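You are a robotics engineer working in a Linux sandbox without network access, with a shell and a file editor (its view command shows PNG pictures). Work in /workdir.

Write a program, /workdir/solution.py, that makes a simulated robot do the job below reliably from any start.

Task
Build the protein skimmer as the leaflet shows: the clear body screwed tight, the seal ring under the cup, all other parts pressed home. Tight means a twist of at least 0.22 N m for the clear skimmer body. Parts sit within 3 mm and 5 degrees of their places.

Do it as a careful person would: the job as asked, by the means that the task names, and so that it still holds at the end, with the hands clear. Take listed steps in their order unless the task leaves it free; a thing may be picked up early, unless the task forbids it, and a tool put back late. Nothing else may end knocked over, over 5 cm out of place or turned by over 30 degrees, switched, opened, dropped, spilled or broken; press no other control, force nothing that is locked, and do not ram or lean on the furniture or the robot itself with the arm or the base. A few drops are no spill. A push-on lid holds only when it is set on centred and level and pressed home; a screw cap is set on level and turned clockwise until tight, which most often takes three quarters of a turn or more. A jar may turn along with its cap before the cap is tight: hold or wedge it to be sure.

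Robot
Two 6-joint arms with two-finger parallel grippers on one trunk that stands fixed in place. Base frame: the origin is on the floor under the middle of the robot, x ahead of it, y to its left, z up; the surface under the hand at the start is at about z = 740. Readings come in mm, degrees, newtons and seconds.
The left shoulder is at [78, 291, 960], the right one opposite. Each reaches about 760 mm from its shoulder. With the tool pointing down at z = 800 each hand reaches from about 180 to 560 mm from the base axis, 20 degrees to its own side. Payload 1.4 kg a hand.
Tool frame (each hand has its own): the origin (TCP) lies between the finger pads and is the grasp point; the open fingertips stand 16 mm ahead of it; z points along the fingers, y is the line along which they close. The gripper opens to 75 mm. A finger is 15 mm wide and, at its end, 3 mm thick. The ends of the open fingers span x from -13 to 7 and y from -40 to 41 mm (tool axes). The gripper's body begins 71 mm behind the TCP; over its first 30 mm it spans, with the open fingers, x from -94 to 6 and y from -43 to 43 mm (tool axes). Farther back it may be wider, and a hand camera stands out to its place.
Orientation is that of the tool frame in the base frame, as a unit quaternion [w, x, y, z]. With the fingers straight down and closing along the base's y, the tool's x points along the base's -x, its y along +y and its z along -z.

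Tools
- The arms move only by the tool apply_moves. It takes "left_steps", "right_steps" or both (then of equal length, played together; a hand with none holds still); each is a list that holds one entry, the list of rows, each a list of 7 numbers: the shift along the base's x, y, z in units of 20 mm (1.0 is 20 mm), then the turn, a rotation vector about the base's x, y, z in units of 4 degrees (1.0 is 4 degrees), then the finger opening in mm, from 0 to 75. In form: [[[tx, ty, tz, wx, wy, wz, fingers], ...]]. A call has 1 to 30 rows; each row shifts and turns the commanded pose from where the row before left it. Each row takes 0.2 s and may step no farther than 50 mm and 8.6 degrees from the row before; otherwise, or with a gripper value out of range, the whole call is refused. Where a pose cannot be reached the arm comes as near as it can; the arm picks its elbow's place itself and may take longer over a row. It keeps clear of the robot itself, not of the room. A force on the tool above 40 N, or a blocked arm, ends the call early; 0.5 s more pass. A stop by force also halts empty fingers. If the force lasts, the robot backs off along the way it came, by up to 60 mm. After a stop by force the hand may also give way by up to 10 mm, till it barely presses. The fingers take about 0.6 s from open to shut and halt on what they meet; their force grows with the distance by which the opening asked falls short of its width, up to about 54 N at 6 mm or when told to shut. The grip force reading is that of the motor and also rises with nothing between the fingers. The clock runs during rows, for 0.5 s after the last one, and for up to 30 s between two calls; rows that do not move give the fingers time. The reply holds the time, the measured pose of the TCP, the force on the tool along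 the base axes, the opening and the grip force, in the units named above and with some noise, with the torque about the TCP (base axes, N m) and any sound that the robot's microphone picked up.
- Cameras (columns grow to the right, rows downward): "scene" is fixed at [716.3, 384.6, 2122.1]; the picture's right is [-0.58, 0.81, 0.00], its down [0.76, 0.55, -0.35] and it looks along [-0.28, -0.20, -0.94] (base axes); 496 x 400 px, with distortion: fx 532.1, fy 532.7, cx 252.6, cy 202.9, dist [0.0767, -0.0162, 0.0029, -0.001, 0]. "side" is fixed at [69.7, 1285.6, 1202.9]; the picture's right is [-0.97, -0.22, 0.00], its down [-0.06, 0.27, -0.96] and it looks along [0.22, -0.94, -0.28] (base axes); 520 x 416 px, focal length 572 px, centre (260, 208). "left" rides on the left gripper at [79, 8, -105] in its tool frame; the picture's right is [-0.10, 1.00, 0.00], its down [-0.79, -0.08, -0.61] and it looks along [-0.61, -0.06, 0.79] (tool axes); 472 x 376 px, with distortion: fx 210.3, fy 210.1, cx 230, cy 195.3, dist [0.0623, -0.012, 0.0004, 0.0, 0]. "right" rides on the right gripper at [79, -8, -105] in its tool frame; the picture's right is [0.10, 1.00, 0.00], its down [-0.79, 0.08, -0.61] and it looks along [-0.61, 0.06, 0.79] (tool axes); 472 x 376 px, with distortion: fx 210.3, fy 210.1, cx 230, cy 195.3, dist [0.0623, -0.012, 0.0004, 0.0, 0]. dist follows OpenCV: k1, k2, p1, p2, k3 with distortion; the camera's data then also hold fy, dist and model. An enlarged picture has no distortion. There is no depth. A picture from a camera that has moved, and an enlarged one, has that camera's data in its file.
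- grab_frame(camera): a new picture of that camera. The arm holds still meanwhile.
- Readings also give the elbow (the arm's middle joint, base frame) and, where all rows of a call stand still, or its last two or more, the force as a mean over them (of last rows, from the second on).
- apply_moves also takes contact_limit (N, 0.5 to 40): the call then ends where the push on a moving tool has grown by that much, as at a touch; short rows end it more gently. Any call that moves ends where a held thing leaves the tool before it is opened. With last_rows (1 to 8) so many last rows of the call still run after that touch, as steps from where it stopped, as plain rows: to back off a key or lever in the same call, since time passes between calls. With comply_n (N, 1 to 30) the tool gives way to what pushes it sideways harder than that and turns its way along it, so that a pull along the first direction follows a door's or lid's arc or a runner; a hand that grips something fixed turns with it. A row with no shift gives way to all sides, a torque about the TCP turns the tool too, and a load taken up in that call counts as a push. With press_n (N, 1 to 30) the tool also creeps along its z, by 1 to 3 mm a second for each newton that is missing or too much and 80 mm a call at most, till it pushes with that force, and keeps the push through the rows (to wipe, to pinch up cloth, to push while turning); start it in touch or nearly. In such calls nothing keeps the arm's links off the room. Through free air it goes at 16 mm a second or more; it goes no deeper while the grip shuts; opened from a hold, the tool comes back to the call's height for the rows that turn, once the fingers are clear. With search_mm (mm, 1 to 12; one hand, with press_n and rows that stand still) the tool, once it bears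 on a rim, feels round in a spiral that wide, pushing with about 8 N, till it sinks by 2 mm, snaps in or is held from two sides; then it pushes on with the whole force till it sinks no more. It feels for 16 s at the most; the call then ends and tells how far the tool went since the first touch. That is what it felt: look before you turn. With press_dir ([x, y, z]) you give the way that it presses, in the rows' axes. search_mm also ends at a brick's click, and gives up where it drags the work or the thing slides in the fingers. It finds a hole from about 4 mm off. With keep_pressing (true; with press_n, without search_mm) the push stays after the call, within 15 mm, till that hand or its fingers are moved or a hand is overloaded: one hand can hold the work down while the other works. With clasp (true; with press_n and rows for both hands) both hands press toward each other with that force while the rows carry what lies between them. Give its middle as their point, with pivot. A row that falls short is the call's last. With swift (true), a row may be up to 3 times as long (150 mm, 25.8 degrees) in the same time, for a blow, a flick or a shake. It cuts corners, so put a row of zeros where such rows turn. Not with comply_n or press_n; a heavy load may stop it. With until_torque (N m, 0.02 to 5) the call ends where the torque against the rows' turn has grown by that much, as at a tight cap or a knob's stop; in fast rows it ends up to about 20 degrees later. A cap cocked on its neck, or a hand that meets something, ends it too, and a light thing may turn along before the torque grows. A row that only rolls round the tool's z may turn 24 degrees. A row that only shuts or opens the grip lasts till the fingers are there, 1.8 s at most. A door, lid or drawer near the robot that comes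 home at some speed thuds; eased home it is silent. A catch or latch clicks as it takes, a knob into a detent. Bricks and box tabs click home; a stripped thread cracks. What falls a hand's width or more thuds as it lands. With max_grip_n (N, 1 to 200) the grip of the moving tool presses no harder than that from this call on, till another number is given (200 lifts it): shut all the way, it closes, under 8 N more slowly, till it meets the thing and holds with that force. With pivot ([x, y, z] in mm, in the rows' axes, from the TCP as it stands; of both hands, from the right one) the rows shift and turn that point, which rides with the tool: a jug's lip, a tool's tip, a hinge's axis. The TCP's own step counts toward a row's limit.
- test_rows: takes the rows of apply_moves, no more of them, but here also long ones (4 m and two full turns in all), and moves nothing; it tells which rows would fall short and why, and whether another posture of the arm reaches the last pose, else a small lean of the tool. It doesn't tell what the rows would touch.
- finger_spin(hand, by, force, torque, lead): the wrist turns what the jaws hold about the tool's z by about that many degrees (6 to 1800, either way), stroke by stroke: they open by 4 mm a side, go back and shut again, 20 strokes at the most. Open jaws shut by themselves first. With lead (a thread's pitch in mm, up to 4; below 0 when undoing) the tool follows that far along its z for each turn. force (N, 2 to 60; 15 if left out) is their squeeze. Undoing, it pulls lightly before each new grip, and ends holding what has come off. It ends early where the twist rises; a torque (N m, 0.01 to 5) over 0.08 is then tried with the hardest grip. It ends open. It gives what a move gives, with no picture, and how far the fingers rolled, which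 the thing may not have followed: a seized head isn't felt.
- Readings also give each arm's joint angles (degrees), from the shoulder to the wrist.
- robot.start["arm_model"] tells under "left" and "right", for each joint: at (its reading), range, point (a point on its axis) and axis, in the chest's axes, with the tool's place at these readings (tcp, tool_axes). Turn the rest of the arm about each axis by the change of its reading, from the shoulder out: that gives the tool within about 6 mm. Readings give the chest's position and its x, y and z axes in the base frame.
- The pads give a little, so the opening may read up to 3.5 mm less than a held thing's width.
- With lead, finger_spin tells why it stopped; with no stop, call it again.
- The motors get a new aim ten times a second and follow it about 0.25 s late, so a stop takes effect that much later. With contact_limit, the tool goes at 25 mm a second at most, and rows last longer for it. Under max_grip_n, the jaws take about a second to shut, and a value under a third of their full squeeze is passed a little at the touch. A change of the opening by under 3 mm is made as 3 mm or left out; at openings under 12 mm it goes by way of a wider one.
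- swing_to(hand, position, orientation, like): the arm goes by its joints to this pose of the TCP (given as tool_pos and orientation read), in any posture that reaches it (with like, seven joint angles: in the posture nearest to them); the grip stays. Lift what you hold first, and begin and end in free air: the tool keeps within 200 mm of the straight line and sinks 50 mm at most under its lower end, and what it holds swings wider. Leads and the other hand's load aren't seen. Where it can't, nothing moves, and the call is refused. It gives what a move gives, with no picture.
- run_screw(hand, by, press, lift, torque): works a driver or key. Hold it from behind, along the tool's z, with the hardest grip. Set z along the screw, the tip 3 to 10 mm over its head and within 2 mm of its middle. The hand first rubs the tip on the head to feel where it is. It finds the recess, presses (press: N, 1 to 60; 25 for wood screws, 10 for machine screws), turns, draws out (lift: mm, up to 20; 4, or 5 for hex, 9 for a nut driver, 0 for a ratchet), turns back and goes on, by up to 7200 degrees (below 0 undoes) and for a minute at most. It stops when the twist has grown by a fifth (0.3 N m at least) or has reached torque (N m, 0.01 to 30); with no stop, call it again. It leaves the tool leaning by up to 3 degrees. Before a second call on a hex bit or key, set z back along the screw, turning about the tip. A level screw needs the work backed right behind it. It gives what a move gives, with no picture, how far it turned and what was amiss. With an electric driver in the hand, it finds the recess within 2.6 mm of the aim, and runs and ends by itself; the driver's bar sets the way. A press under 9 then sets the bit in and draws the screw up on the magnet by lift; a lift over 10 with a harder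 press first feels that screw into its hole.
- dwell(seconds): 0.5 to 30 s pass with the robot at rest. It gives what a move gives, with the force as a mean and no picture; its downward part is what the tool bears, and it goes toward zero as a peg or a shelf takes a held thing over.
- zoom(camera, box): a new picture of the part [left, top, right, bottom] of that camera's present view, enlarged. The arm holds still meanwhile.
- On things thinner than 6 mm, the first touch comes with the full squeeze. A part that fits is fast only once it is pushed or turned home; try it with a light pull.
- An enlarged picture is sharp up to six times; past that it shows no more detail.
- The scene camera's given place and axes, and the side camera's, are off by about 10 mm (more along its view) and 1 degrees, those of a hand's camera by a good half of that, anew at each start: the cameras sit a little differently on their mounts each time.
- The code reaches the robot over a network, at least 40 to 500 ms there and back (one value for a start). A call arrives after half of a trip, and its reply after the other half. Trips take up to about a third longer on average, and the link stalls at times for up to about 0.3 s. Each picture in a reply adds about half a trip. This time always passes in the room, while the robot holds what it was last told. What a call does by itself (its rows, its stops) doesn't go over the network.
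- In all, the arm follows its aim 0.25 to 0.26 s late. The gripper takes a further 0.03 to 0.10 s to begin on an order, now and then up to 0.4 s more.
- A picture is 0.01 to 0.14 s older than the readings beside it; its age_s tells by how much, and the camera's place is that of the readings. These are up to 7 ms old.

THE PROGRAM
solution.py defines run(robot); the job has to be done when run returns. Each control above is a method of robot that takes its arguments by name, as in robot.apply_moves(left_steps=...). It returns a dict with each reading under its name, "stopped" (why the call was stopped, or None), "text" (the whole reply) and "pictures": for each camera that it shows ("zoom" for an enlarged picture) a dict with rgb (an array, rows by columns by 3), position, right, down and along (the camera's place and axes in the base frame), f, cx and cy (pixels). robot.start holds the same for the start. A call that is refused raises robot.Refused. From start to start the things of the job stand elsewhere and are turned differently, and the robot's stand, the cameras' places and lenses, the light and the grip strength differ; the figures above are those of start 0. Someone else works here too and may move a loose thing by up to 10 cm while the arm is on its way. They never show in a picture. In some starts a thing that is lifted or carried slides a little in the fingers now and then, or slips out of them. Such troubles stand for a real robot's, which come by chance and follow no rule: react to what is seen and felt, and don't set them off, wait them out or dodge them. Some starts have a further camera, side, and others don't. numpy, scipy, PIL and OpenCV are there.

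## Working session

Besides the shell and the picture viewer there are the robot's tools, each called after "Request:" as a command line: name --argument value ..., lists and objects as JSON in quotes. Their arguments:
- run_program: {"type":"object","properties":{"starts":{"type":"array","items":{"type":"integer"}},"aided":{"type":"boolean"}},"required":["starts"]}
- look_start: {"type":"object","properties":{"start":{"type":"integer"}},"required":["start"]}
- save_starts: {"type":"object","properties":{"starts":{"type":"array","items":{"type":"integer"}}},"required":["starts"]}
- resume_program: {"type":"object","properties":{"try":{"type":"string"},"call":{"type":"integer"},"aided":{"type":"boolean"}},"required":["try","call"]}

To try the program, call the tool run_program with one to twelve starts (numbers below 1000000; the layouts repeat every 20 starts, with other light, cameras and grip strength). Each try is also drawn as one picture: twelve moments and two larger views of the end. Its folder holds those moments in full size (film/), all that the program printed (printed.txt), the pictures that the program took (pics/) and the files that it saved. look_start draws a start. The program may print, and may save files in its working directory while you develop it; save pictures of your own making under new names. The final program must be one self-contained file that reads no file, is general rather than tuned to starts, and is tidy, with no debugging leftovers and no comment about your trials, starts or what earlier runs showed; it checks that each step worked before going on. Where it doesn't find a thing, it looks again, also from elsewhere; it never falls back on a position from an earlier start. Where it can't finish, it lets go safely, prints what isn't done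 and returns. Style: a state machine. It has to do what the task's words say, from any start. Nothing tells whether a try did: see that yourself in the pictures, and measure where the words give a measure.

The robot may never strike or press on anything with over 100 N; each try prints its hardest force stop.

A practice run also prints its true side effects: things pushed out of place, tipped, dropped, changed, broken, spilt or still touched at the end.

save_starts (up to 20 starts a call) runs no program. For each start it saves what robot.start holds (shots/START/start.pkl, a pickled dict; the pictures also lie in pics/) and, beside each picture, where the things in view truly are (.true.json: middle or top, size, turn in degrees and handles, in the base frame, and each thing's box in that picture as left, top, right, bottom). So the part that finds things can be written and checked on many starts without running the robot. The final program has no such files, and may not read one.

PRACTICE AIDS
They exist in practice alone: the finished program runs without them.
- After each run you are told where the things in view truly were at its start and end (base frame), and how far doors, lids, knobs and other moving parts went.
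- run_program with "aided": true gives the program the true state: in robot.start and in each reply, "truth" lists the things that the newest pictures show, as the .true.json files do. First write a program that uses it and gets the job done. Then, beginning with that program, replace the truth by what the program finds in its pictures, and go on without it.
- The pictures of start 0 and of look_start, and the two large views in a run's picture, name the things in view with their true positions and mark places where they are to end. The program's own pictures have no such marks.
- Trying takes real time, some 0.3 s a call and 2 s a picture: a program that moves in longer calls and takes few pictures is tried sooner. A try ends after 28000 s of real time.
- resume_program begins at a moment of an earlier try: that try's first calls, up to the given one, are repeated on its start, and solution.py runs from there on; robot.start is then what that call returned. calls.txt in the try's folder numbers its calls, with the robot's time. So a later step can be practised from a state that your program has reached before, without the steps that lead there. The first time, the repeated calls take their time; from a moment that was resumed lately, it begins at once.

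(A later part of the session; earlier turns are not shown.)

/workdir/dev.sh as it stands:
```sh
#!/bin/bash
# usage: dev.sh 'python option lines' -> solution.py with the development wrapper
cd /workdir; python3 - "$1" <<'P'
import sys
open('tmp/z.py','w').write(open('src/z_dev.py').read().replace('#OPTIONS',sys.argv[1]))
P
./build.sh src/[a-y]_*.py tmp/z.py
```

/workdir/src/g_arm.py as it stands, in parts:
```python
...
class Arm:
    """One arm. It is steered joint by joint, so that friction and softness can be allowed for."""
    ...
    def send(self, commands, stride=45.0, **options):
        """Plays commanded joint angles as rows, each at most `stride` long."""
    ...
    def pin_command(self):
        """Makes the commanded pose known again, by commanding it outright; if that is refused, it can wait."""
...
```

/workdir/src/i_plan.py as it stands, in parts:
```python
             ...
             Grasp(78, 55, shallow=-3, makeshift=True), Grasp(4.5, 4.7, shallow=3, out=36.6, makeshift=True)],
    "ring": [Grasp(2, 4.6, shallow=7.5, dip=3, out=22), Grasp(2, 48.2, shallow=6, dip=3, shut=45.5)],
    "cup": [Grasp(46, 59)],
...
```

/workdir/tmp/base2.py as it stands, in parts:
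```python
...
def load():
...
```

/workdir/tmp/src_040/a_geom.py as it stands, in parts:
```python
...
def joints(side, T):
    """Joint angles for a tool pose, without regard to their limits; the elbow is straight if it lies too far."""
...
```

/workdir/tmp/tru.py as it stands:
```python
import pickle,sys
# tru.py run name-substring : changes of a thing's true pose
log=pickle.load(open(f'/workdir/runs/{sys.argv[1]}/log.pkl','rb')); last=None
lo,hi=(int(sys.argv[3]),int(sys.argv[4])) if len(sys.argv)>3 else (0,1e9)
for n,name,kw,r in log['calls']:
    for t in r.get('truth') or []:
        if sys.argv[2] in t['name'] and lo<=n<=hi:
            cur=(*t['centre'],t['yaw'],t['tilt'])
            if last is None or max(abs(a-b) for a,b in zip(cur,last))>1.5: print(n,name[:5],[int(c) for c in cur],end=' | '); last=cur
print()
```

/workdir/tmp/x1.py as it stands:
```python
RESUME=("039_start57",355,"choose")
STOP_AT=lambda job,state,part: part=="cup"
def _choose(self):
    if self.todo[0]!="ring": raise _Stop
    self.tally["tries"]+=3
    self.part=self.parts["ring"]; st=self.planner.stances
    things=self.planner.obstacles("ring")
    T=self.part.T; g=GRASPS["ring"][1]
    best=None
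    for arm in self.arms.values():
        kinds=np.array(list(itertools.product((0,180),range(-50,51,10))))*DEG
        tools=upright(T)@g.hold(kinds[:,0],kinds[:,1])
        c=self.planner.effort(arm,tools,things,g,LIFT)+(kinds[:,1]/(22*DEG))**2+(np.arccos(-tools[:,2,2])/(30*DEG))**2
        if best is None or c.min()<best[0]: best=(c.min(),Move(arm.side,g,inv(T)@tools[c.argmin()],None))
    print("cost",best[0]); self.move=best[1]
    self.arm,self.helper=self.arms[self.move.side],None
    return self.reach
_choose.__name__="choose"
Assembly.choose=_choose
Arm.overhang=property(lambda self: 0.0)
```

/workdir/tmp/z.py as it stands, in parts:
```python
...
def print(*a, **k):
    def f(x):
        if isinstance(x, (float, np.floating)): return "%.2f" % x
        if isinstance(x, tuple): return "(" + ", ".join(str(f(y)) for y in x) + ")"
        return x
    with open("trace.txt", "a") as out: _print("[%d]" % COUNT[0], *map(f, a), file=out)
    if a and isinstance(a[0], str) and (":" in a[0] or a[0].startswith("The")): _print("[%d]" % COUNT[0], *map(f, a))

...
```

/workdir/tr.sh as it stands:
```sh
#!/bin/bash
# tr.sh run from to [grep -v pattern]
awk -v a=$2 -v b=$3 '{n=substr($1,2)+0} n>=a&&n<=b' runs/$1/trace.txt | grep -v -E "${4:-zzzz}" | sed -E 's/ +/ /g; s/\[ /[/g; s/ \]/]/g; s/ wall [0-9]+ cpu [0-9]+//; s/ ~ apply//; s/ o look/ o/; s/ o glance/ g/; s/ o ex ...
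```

```bash
cd /workdir && ./tr.sh 041_start57 355 368 | cut -c1-200; python3 tmp/tru.py 041_start57 ring
```

```text
[355] == choose ring right [0.21 10.58 19.04]
[355] cost 3.67
[355] == reach ring left [0.21 10.58 19.04]
[356] r 23 [149.3 -522.5 1021.8] F [2.3 -0.2 0.9] M [-0.02 0.06 -0.07] w 21.30 0 
[357] l 14 [369.8 57.2 965.9] F [-5 4.6 -3] M [-0.08 0.02 -0.04] w 64.80 0.10  m [0.21 10.58 19.04]
[358] o left ring 0.95/2/351/2.1
[359] l 8 [372.1 58.4 942.5] F [1 0 -1.2] M [0.01 -0.01 -0.05] w 64.80 0.10  m [0.2 10.57 19.11]
[360] o left ring 0.94/1/380/0.7
[361] l 7 [372.9 58.2 922.1] F [3.3 -2.3 0.5] M [0.05 -0.01 -0.02] w 64.80 0  m [0.2 10.57 19.12]
[361] == close_in ring left [0.2 10.57 19.12]
[362] l 8 [372.8 57.9 917.4] F [1.1 -1.2 1.6] M [0.02 0.02 0.03] w 64.80 0.10  m [0.2 10.57 19.12]
[363] o left ring 0.94/1/344/0.6
[364] l 3 [371.5 58.9 913.8] F [3.3 -3.2 0.8] M [0.04 0 -0.01] w 64.80 0.10  m [0.19 10.58 19.13]
[364] truth [372, 62, 904] 19 -37 [891, 916] base [371, 63, 773] 75 0
[364] == grasp ring left [0.19 10.58 19.13]
[365] l 2 [371 58.8 913.3] F [3.9 -1.9 0.3] M [0.03 -0.01 -0.02] w 47.20 8  m [0.19 10.58 19.13]
[366] l 8 [368.2 62.4 938.1] F [-0.9 0.5 -0.7] M [0 -0.06 0.06] w 45.10 0.10 stopped in row 6 (left hand): the held thing left the tool; the comman 
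[366] grasp: the left arm was stopped: stopped in row 6 (left hand): the held thing left the tool; the commanded pose is now the measured one
[366] truth [372, 63, 910] 3 -36 [907, 913] base [371, 63, 773] 75 0
[366] == recover ring left [4.52 35.39 19.95]
[367] ~ swing l 0 [368.2 63 936.9] F [1.8 -1 1.1] M [0.03 0.03 0.02] w 45.10 0.10 
[367] truth [371, 62, 901] 16 -41 [891, 912] base [371, 63, 773] 75 0
[367] == get_clear ring left [5.04 34.2 19.96]
[368] l 7 [365.5 64.7 977.3] F [-2.8 1.2 -1.3] M [-0.01 -0.07 0.03] w 45.10 0.10 
[368] truth [370, 62, 893] 0 -41 [891, 895] base [371, 63, 773] 75 0
[368] == survey ring left [7.86 74.69 20.56]
356 apply [372, 62, 904, -37, 19] | 366 apply [372, 63, 910, -36, 3] | 367 swing [371, 62, 901, -41, 16] | 368 apply [370, 62, 893, -41, 0] | 
```

```bash
cd /workdir && sed -i 's/Grasp(2, 48.2, shallow=6, dip=3, shut=45.5)/Grasp(2, 48.2, shallow=2, shut=42)/' src/i_plan.py && sed -i 's/STOP_AT=.*/STOP_AT=lambda job,state,part: part=="cup" or state=="survey"/' tmp/x1.py && ./dev.sh "$(cat tmp/x1.py)"
```

```text
(no output)
```

Request:
resume_program --try "039_start57" --call 355 --aided true

```text
start 57: the program ran to its end; ended at 525 s after 13 calls; force stops 0; side effects: none; picture: runs/042_start57/film.png
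truly, at the start (base frame, mm): skimmer base middle [418.0, 65.0, 773.0], turned 103.0 degrees; black seal ring middle [576.0, -203.0, 761.0], turned -119.0 degrees; red bubble plate middle [467.0, 236.0, 750.0], turned 84.0 degrees; clear skimmer body middle [301.0, 326.0, 773.0], turned -163.0 degrees; collection cup middle [383.0, -429.0, 771.0], turned -46.0 degrees; red cup lid middle [280.0, -150.0, 753.0], turned 148.0 degrees; grey drain pipe middle [467.0, 390.0, 797.0], turned -65.0 degrees; red level knob middle [259.0, 91.0, 754.0], turned 97.0 degrees; blue air tube middle [537.0, -275.0, 800.0], turned -119.0 degrees; white air muffler middle [374.0, -338.0, 753.0], turned -29.0 degrees; skimmer parts holder middle [562.0, -229.0, 754.0], turned -119.0 degrees
truly, at the end (base frame, mm): skimmer base middle [371.0, 63.0, 773.0], turned 75.0 degrees; black seal ring middle [370.0, 65.0, 904.0], turned -25.0 degrees; red bubble plate middle [371.0, 63.0, 798.0], turned 64.0 degrees; clear skimmer body middle [371.0, 63.0, 842.0], turned 139.0 degrees; collection cup middle [383.0, -429.0, 771.0], turned -46.0 degrees; red cup lid middle [280.0, -150.0, 753.0], turned 148.0 degrees; grey drain pipe middle [467.0, 390.0, 797.0], turned -65.0 degrees; red level knob middle [259.0, 91.0, 754.0], turned 97.0 degrees; blue air tube middle [534.0, -276.0, 800.0], turned -116.0 degrees; white air muffler middle [374.0, -338.0, 753.0], turned -29.0 degrees; leaflet middle [739.0, 117.0, 873.0], turned -111.0 degrees; skimmer parts holder middle [556.0, -229.0, 754.0], turned -116.0 degrees
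[365] grasp: the ring has slipped out of the fingers
wall 16 cpu 1 calls 368
```

```bash
cd /workdir && ./tr.sh 042_start57 361 400 | cut -c1-200; python3 tmp/tru.py 042_start57 ring
```

```text
[361] l 7 [373.7 58.2 920.1] F [2.5 -2.2 0.6] M [0.08 -0.02 0.02] w 64.80 0.10  m [0.2 10.57 19.14]
[361] == close_in ring left [0.2 10.57 19.14]
[362] l 8 [373.5 58.5 914.9] F [0.8 0.8 2.2] M [0.07 -0.03 0.01] w 64.80 0.10  m [0.2 10.57 19.14]
[363] o left ring 0.94/2/343/1.1
[363] truth [372, 62, 904] 19 -37 [891, 916] base [371, 63, 773] 75 0
[363] == grasp ring left [0.19 10.58 19.14]
[364] l 2 [374.5 59 915.1] F [-1.2 1.9 0.1] M [-0.02 -0.05 -0.03] w 46.50 35.90  m [0.19 10.58 19.14]
[365] l 8 [372 61.1 936.7] F [0.2 -0.3 0.1] M [0 0 0.02] w 40.60 0 stopped in row 5 (left hand): the held thing left the tool; the comman 
[365] grasp: the ring has slipped out of the fingers
[365] truth [370, 65, 905] 28 -25 [887, 922] base [371, 63, 773] 75 0
[365] == recover ring left [3.72 32.23 19.99]
[366] ~ swing l 0 [372 62 935.7] F [1 -2.3 1.5] M [0.02 0 0.04] w 40.60 0.10 
[366] truth [370, 65, 904] 29 -25 [886, 922] base [371, 63, 773] 75 0
[366] == get_clear ring left [3.72 32.23 19.99]
[367] l 2 [371.9 62.1 935.5] F [-0.3 -0.9 0.7] M [0.03 -0.02 0.01] w 64.80 0 
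[368] l 7 [368.8 63.8 975] F [-3.7 2.7 -1.4] M [0 -0.06 0] w 64.80 0.10 
[368] truth [370, 65, 904] 29 -25 [886, 922] base [371, 63, 773] 75 0
[368] == survey ring left [3.72 32.23 19.99]
356 apply [372, 62, 904, -37, 19] | 365 apply [370, 65, 905, -25, 28] | 
```

```bash
cd /workdir && cat >> tmp/x1.py <<'E'
def _grip(self, opening):
    self.opening = 0.0 if opening==42 else float(opening)
    self.send([joints(self.side, self.command)] * 2, max_grip_n=1 if opening==42 else 200)
    if opening==42:
        for _ in range(2): self.send([joints(self.side, self.command)] * 6)
    self.pin_command()
Arm.grip=_grip
Arm.lose=lambda self: None
E
./dev.sh "$(cat tmp/x1.py)"
```

```text
(no output)
```

Request:
resume_program --try "039_start57" --call 355 --aided true

```text
start 57: the program ran to its end; ended at 534 s after 16 calls; force stops 0; side effects: none; picture: runs/043_start57/film.png
truly, at the start (base frame, mm): skimmer base middle [418.0, 65.0, 773.0], turned 103.0 degrees; black seal ring middle [576.0, -203.0, 761.0], turned -119.0 degrees; red bubble plate middle [467.0, 236.0, 750.0], turned 84.0 degrees; clear skimmer body middle [301.0, 326.0, 773.0], turned -163.0 degrees; collection cup middle [383.0, -429.0, 771.0], turned -46.0 degrees; red cup lid middle [280.0, -150.0, 753.0], turned 148.0 degrees; grey drain pipe middle [467.0, 390.0, 797.0], turned -65.0 degrees; red level knob middle [259.0, 91.0, 754.0], turned 97.0 degrees; blue air tube middle [537.0, -275.0, 800.0], turned -119.0 degrees; white air muffler middle [374.0, -338.0, 753.0], turned -29.0 degrees; skimmer parts holder middle [562.0, -229.0, 754.0], turned -119.0 degrees
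truly, at the end (base frame, mm): skimmer base middle [371.0, 63.0, 773.0], turned 75.0 degrees; black seal ring middle [372.0, 62.0, 904.0], turned -40.0 degrees; red bubble plate middle [371.0, 63.0, 798.0], turned 64.0 degrees; clear skimmer body middle [371.0, 63.0, 842.0], turned 139.0 degrees; collection cup middle [383.0, -429.0, 771.0], turned -46.0 degrees; red cup lid middle [280.0, -150.0, 753.0], turned 148.0 degrees; grey drain pipe middle [467.0, 390.0, 797.0], turned -65.0 degrees; red level knob middle [259.0, 91.0, 754.0], turned 97.0 degrees; blue air tube middle [534.0, -276.0, 800.0], turned -116.0 degrees; white air muffler middle [374.0, -338.0, 753.0], turned -29.0 degrees; leaflet middle [739.0, 117.0, 873.0], turned -111.0 degrees; skimmer parts holder middle [556.0, -229.0, 754.0], turned -116.0 degrees
[369] grasp: the left arm was stopped: stopped in row 6 (left hand): the held thing left the tool; the commanded pose is now the measured one
wall 25 cpu 1 calls 371
```

```bash
cd /workdir && ./tr.sh 043_start57 361 400 | cut -c1-200; python3 tmp/tru.py 043_start57 ring
```

```text
[361] o left ring 0.94/1/374/0.8
[362] l 7 [372.5 58.3 919.4] F [1.4 -1.7 0.8] M [0.02 -0.02 -0.02] w 64.80 0  m [0.2 10.57 19.11]
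[362] == close_in ring left [0.2 10.57 19.11]
[363] l 8 [371.3 59.4 912.9] F [-1.2 0.6 -0.5] M [0.05 -0.01 -0.05] w 64.80 0.20  m [0.2 10.57 19.11]
[364] l 8 [372.7 58.6 913.4] F [2.5 -1.7 1.4] M [0.05 0.02 0.01] w 64.80 0  m [0.2 10.57 19.11]
[365] o left ring 0.93/0/346/0.3
[365] truth [372, 62, 904] 19 -37 [891, 916] base [371, 63, 773] 75 0
[365] == grasp ring left [0.2 10.58 19.11]
[366] l 2 [372.7 58.9 912.6] F [1 -1.6 1.1] M [0.03 0.07 0.02] w 47.20 6.40  m [0.2 10.58 19.11]
[367] l 6 [372.1 58.1 912.3] F [-1.3 2.3 -0.1] M [0 -0.02 0.01] w 47.20 5.80  m [0.2 10.58 19.11]
[368] l 6 [372.4 58.5 912.3] F [-2.5 2.7 0.8] M [-0.01 -0.02 0.02] w 47.20 5.60  m [0.2 10.58 19.11]
[369] l 8 [368.5 60.4 941.2] F [1.4 -1.6 1] M [0.02 0 -0.04] w 23.80 0.20 stopped in row 6 (left hand): the held thing left the tool; the comman 
[369] grasp: the left arm was stopped: stopped in row 6 (left hand): the held thing left the tool; the commanded pose is now the measured one
[369] truth [372, 62, 904] 24 -40 [889, 919] base [371, 63, 773] 75 0
[369] == recover ring left [4.3 39.5 19.93]
[370] ~ swing l 0 [368.6 61.2 940.6] F [3.9 -2.1 1.8] M [0.02 0.03 0.02] w 11.50 0 
[370] truth [372, 62, 904] 24 -40 [889, 919] base [371, 63, 773] 75 0
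[370] == get_clear ring left [4.67 38.91 20.05]
[371] l 4 [365.9 61.8 956.8] F [-7.6 4.5 -3] M [0 -0.02 -0.05] w 0 45.10 
[371] truth [372, 62, 904] 24 -40 [889, 919] base [371, 63, 773] 75 0
[371] == survey ring left [7.32 55.18 20.86]
356 apply [372, 62, 904, -37, 19] | 369 apply [372, 62, 904, -40, 24] | 
```

```bash
cd /workdir && export OMP_NUM_THREADS=1 && cp tmp/src_040/i_plan.py tmp/src_040/j_job.py src/ && python3 - <<'E'
import glob,pickle,re
W=[]
for d in sorted(glob.glob('/workdir/runs/03[6-9]_*')):
    log=pickle.load(open(d+'/log.pkl','rb')); S=log['states']
    for k,s in enumerate(S):
        if s[1]=='grasp' and s[2]=='ring':
            r=[c for c in log['calls'] if c[0]==s[0]+1][0]; side='left' if 'left_steps' in r[2] else 'right'; W.append(r[3][side+'_width'])
        if s[1]=='release' and s[2]=='ring':
            print(d[-11:],' '.join('%s%.2f/%d'%(x['cam'][0],x['support'],x['count']) for x in log['sights'] if x['part']=='ring' and s[0]<x['call']<=S[k+1][0]),end=' || ')
print(sorted(W))
E
```

```text
036_start20 r0.75/309 l0.49/146 r0.80/434 l0.82/319 || 036_start21 r0.63/215 l0.63/153 r0.78/426 l0.79/353 || 036_start22 r0.83/298 l0.66/184 r0.64/421 l0.77/331 || 036_start24 r0.81/256 l0.69/149 r0.80/421 l0.79/313 || 036_start25 r0.87/391 l0.84/156 r0.89/460 l0.93/310 || 036_start25 l0.71/283 l0.76/425 || 036_start26 r0.65/229 l0.62/202 r0.83/425 l0.77/431 || 036_start29 r0.84/309 l0.64/125 r0.83/423 l0.72/251 || 036_start30 r0.87/339 l0.84/127 r0.91/477 l0.90/271 || 036_start30 r0.86/298 r0.84/422 || 036_start31 r0.77/257 l0.69/152 r0.81/425 l0.69/326 || 037_start23 r0.87/319 l0.86/124 r0.85/547 l0.85/199 || 037_start23 l0.68/253 l0.67/352 || 037_start26 r0.73/228 l0.59/216 r0.81/430 l0.76/411 || 037_start27 r0.87/310 l0.62/131 r0.84/423 l0.73/244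 || 037_start28 r0.75/258 l0.62/172 r0.82/422 l0.77/370 || 037_start32 l0.76/197 r0.65/174 l0.68/399 r0.65/327 || 037_start33 r0.77/254 l0.64/167 r0.82/426 l0.78/344 || 037_start34 r0.82/305 l0.64/149 r0.81/426 l0.76/368 || 037_start35 r0.76/229 l0.69/245 r0.82/425 l0.87/432 || 037_start36 r0.74/369 l0.48/193 r0.75/441 l0.71/319 || 037_start37 r0.76/222 l0.71/243 r0.84/425 l0.88/432 || 037_start38 r0.61/220 l0.63/158 r0.83/426 l0.83/321 || 037_start39 r0.67/207 l0.54/234 r0.85/431 l0.81/432 || 038_start36 r0.81/367 l0.63/194 r0.80/443 l0.64/350 || 038_start40 r0.74/311 l0.65/151 r0.73/430 l0.78/320 || 038_start41 r0.73/261 l0.60/159 r0.78/427 l0.80/329 || 038_start42 r0.83/299 l0.56/143 r0.82/431 l0.74/311 || 038_start43 r0.75/226 l0.69/143 r0.81/428 l0.77/306 || 038_start44 r0.75/257 l0.74/163 r0.86/423 l0.70/377 || 038_start45 l0.86/301 r0.79/132 l0.86/427 r0.58/245 || 038_start46 r0.68/227 l0.79/227 r0.80/431 l0.77/426 || 038_start47 r0.79/368 l0.76/143 r0.78/535 l0.86/296 || 038_start47 r0.80/309 r0.73/429 || 038_start48 r0.74/255 l0.64/170 r0.80/426 l0.69/390 || 038_start49 r0.82/314 l0.67/130 r0.83/426 l0.59/237 || 038_start50 r0.82/310 l0.63/129 r0.83/430 l0.73/237 || 039_start40 r0.74/311 l0.71/168 r0.77/435 l0.75/330 || 039_start51 r0.80/259 l0.67/159 r0.85/428 l0.86/381 || 039_start52 l0.77/256 r0.63/254 l0.74/428 r0.86/429 || 039_start53 r0.66/310 l0.79/128 r0.71/425 l0.57/247 || 039_start54 r0.70/307 l0.58/158 r0.70/423 l0.78/331 || 039_start55 r0.78/227 l0.74/253 r0.82/424 l0.84/437 || 039_start56 r0.78/376 l0.64/175 r0.76/447 l0.79/381 || 039_start57 r0.93/205 l0.85/139 r0.92/380 l0.90/287 || 039_start57 l0.85/309 l0.84/428 || 039_start58 r0.74/196 l0.85/222 r0.86/424 l0.82/429 || 039_start59 r0.68/191 l0.69/211 r0.76/410 l0.76/430 || 039_start60 r0.73/305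 l0.65/156 r0.78/429 l0.78/340 || 039_start61 r0.76/255 l0.61/157 r0.80/423 l0.81/324 || [3.6, 4.0, 4.0, 4.2, 4.2, 4.3, 4.3, 4.3, 4.5, 4.5, 4.5, 4.5, 4.5, 4.6, 4.6, 4.6, 4.7, 4.7, 4.7, 4.7, 4.7, 4.7, 4.8, 4.8, 4.8, 4.8, 4.8, 4.8, 4.8, 4.8, 4.8, 4.8, 4.8, 4.8, 4.9, 4.9, 4.9, 5.0, 5.0, 5.0, 5.0, 5.1, 5.1, 5.2, 5.5, 5.7]
```

```bash
cd /workdir && ./tr.sh 039_start57 322 347 | cut -c1-150; ./tr.sh 036_start25 376 390 | cut -c1-150; python3 - <<'E'
import glob,pickle
o=[]
for d in sorted(glob.glob('/workdir/runs/03[6-9]_*')):
    log=pickle.load(open(d+'/log.pkl','rb')); S=log['states']
    for k,s in enumerate(S):
        if s[1]=='line_up' and s[2]=='ring': o.append(sum(c[1]=='apply_moves' for c in log['calls'] if s[0]<c[0]<=S[k+1][0])-2)
print(o)
E
```

```text
[322] r 15 [351.1 66.3 953] F [-3.6 -4.6 -2.5] M [-0.03 -0.04 -0.06] w 4.50 59.10 
[323] o right fingers 0.84/0/94/0.2; ring 0.93/0/160/0.2
[324] o right base 0.93/2/183/5.1
[325] l 10 [335.1 210.5 988.3] F [3 2.1 0.5] M [0.03 0.02 0.03] w 74.90 0 
[326] g left base 0.89/0/29/1.4; body 0.78/0/54/0.3; holder 0.71/1/65/2.7; ring 0.91/0/52/1.2; tube 0.99/0/30/1.2; lid 0.88/0/46/1.2; cup 0.47/0/29/0.
[327] o right base 0.93/0/125/0.9; body 0.80/0/120/0.5; ring 0.91/1/279/0.4
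[328] o left base 0.71/0/50/0.5; body 0.90/2/136/1.0; ring 0.82/1/132/0.7
[329] r 8 [353.9 63.8 921.5] F [4 5.4 2.6] M [0 -0.04 0.01] w 4.50 59.30  m [4.45 18.05 0.87]
[330] r 8 [356.6 61.7 925.2] F [-0.9 -0.6 -1.1] M [-0.01 0 0.03] w 4.50 58.80  m [2.73 21.85 0.84]
[331] r 8 [357.5 63.2 926.6] F [2.2 1.8 0] M [0 0.02 0.08] w 4.50 58.90  m [0.88 23.46 0.09]
[332] o right base 0.95/1/65/1.3; body 0.78/0/169/0.6; ring 0.92/1/567/0.4
[333] o left body 0.94/2/238/1.5; ring 0.80/2/341/1.3
[334] r 8 [358 64.3 930.2] F [0.3 0.7 -0.2] M [0.03 0 0.03] w 4.50 59.20  m [0.32 27.32 0.06]
[335] r 8 [357.9 64.2 925.4] F [3.3 3 0.9] M [0.01 0.04 -0.01] w 4.50 58.80  m [0.51 22.59 0.17]
[336] r 8 [358.6 64 929.2] F [5.1 5.6 1.7] M [-0.06 0.04 -0.03] w 4.50 58.30  m [0.96 26.39 0.1]
[337] o right base 0.96/0/58/0.1; body 0.73/0/185/0.6; ring 0.93/0/566/0.1
[338] o left body 0.94/0/257/0.5; ring 0.79/0/340/0.5
[339] r 8 [358.6 64.1 928.6] F [2.2 1.6 -0.3] M [0.01 0.02 0.06] w 4.50 59.40  m [0.61 25.69 0.18]
[340] r 8 [358.5 64.8 926.9] F [-0.1 0.1 -0.6] M [0.01 0.01 0.01] w 4.50 59.20  m [0.43 24.11 0.19]
[341] o right base 0.94/3/61/0.8; body 0.78/3/185/0.6; ring 0.92/0/565/0.1
[342] o left body 0.94/0/245/0.6; ring 0.80/0/343/0.4
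[343] r 8 [358.2 64.9 926.4] F [2.5 3 0.1] M [0.02 0.02 0.03] w 4.50 59  m [0.7 23.62 0.4]
[344] r 8 [357.5 63.6 925.9] F [1.9 3 0.5] M [-0.02 0.03 0.04] w 4.50 58.90  m [1.62 23.23 0.21]
[345] r 8 [358.2 64.8 927.1] F [1.7 0.8 -0.2] M [-0.02 0.03 0.03] w 4.50 59.10  m [0.76 24.53 0.22]
[346] o right base 0.95/0/59/0.2; body 0.80/0/185/0.5; ring 0.93/0/564/0.1
[347] o left body 0.92/0/244/0.4; ring 0.79/0/343/0.2
[347] truth [372, 62, 917] 1 -31 [915, 920] base [371, 63, 773] 75 0
[347] == release ring right [1.02 24.33 0.36]
[376] r 8 [279.8 97.8 931.2] F [1.1 1.1 1] M [0 0.09 0.06] w 4.80 57.90  m [0.55 20.1 0.26]
[377] r 8 [279.9 97.3 931.3] F [-1.3 -4.2 -0.5] M [0.04 0.08 0.02] w 4.80 57.90  m [1 20.22 0.34]
[378] r 8 [280.2 97.8 933.1] F [0.4 0.4 0.4] M [0.02 0.04 0] w 4.80 57.90  m [0.42 22.08 0.03]
[379] o right base 0.85/1/94/1.1; body 0.93/1/128/0.4; ring 0.87/0/555/0.1
[380] o left body 0.98/0/221/0.3; ring 0.81/1/516/0.6
[381] r 8 [279.5 99 935.4] F [-1.5 -5.2 -0.7] M [0.08 -0.01 0.03] w 4.80 58  m [0.7 24.41 0.41]
[382] r 8 [279 98.9 934.9] F [0.6 -0.2 1.1] M [-0.02 0.01 0.01] w 4.80 58  m [0.89 23.81 0.34]
[383] r 8 [279.5 98.8 934.8] F [0.4 0 0.6] M [0.01 0.06 0.01] w 4.80 58.60  m [0.49 23.82 0.43]
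[384] o right base 0.85/0/85/0.5; body 0.93/0/124/0.4; ring 0.87/0/558/0.1
[385] o left body 0.97/0/215/0.2; ring 0.78/1/492/0.4
[386] r 8 [278.7 97.7 933.8] F [-1.3 -1.8 0.2] M [0 0.07 0.01] w 4.80 57.70  m [1.06 23.1 0.18]
[387] r 8 [279.1 98.6 934.5] F [-1.1 -4.3 -0.4] M [0.02 0.06 0.02] w 4.80 57.70  m [0.57 23.85 0.47]
[388] r 8 [278.8 98.4 932.6] F [-2.2 -5.4 0.2] M [0.01 0.01 0.02] w 4.80 57.80  m [0.67 21.9 0.25]
[389] o right base 0.86/1/94/0.9; body 0.98/0/122/0.3; ring 0.87/0/557/0.1
[390] o left body 0.97/0/221/0.3; ring 0.81/1/525/0.3
[390] truth [286, 122, 914] 0 90 [912, 917] base [287, 123, 773] 14 0
[390] == release ring right [0.9 21.48 0.28]
[6, 10, 4, 6, 12, 10, 5, 6, 8, 6, 9, 4, 5, 3, 7, 6, 3, 4, 11, 5, 3, 6, 4, 4, 5, 8, 6, 6, 5, 3, 4, 4, 3, 3, 3, 6, 8, 5, 2, 3, 11, 7, 5, 7, 7]
```

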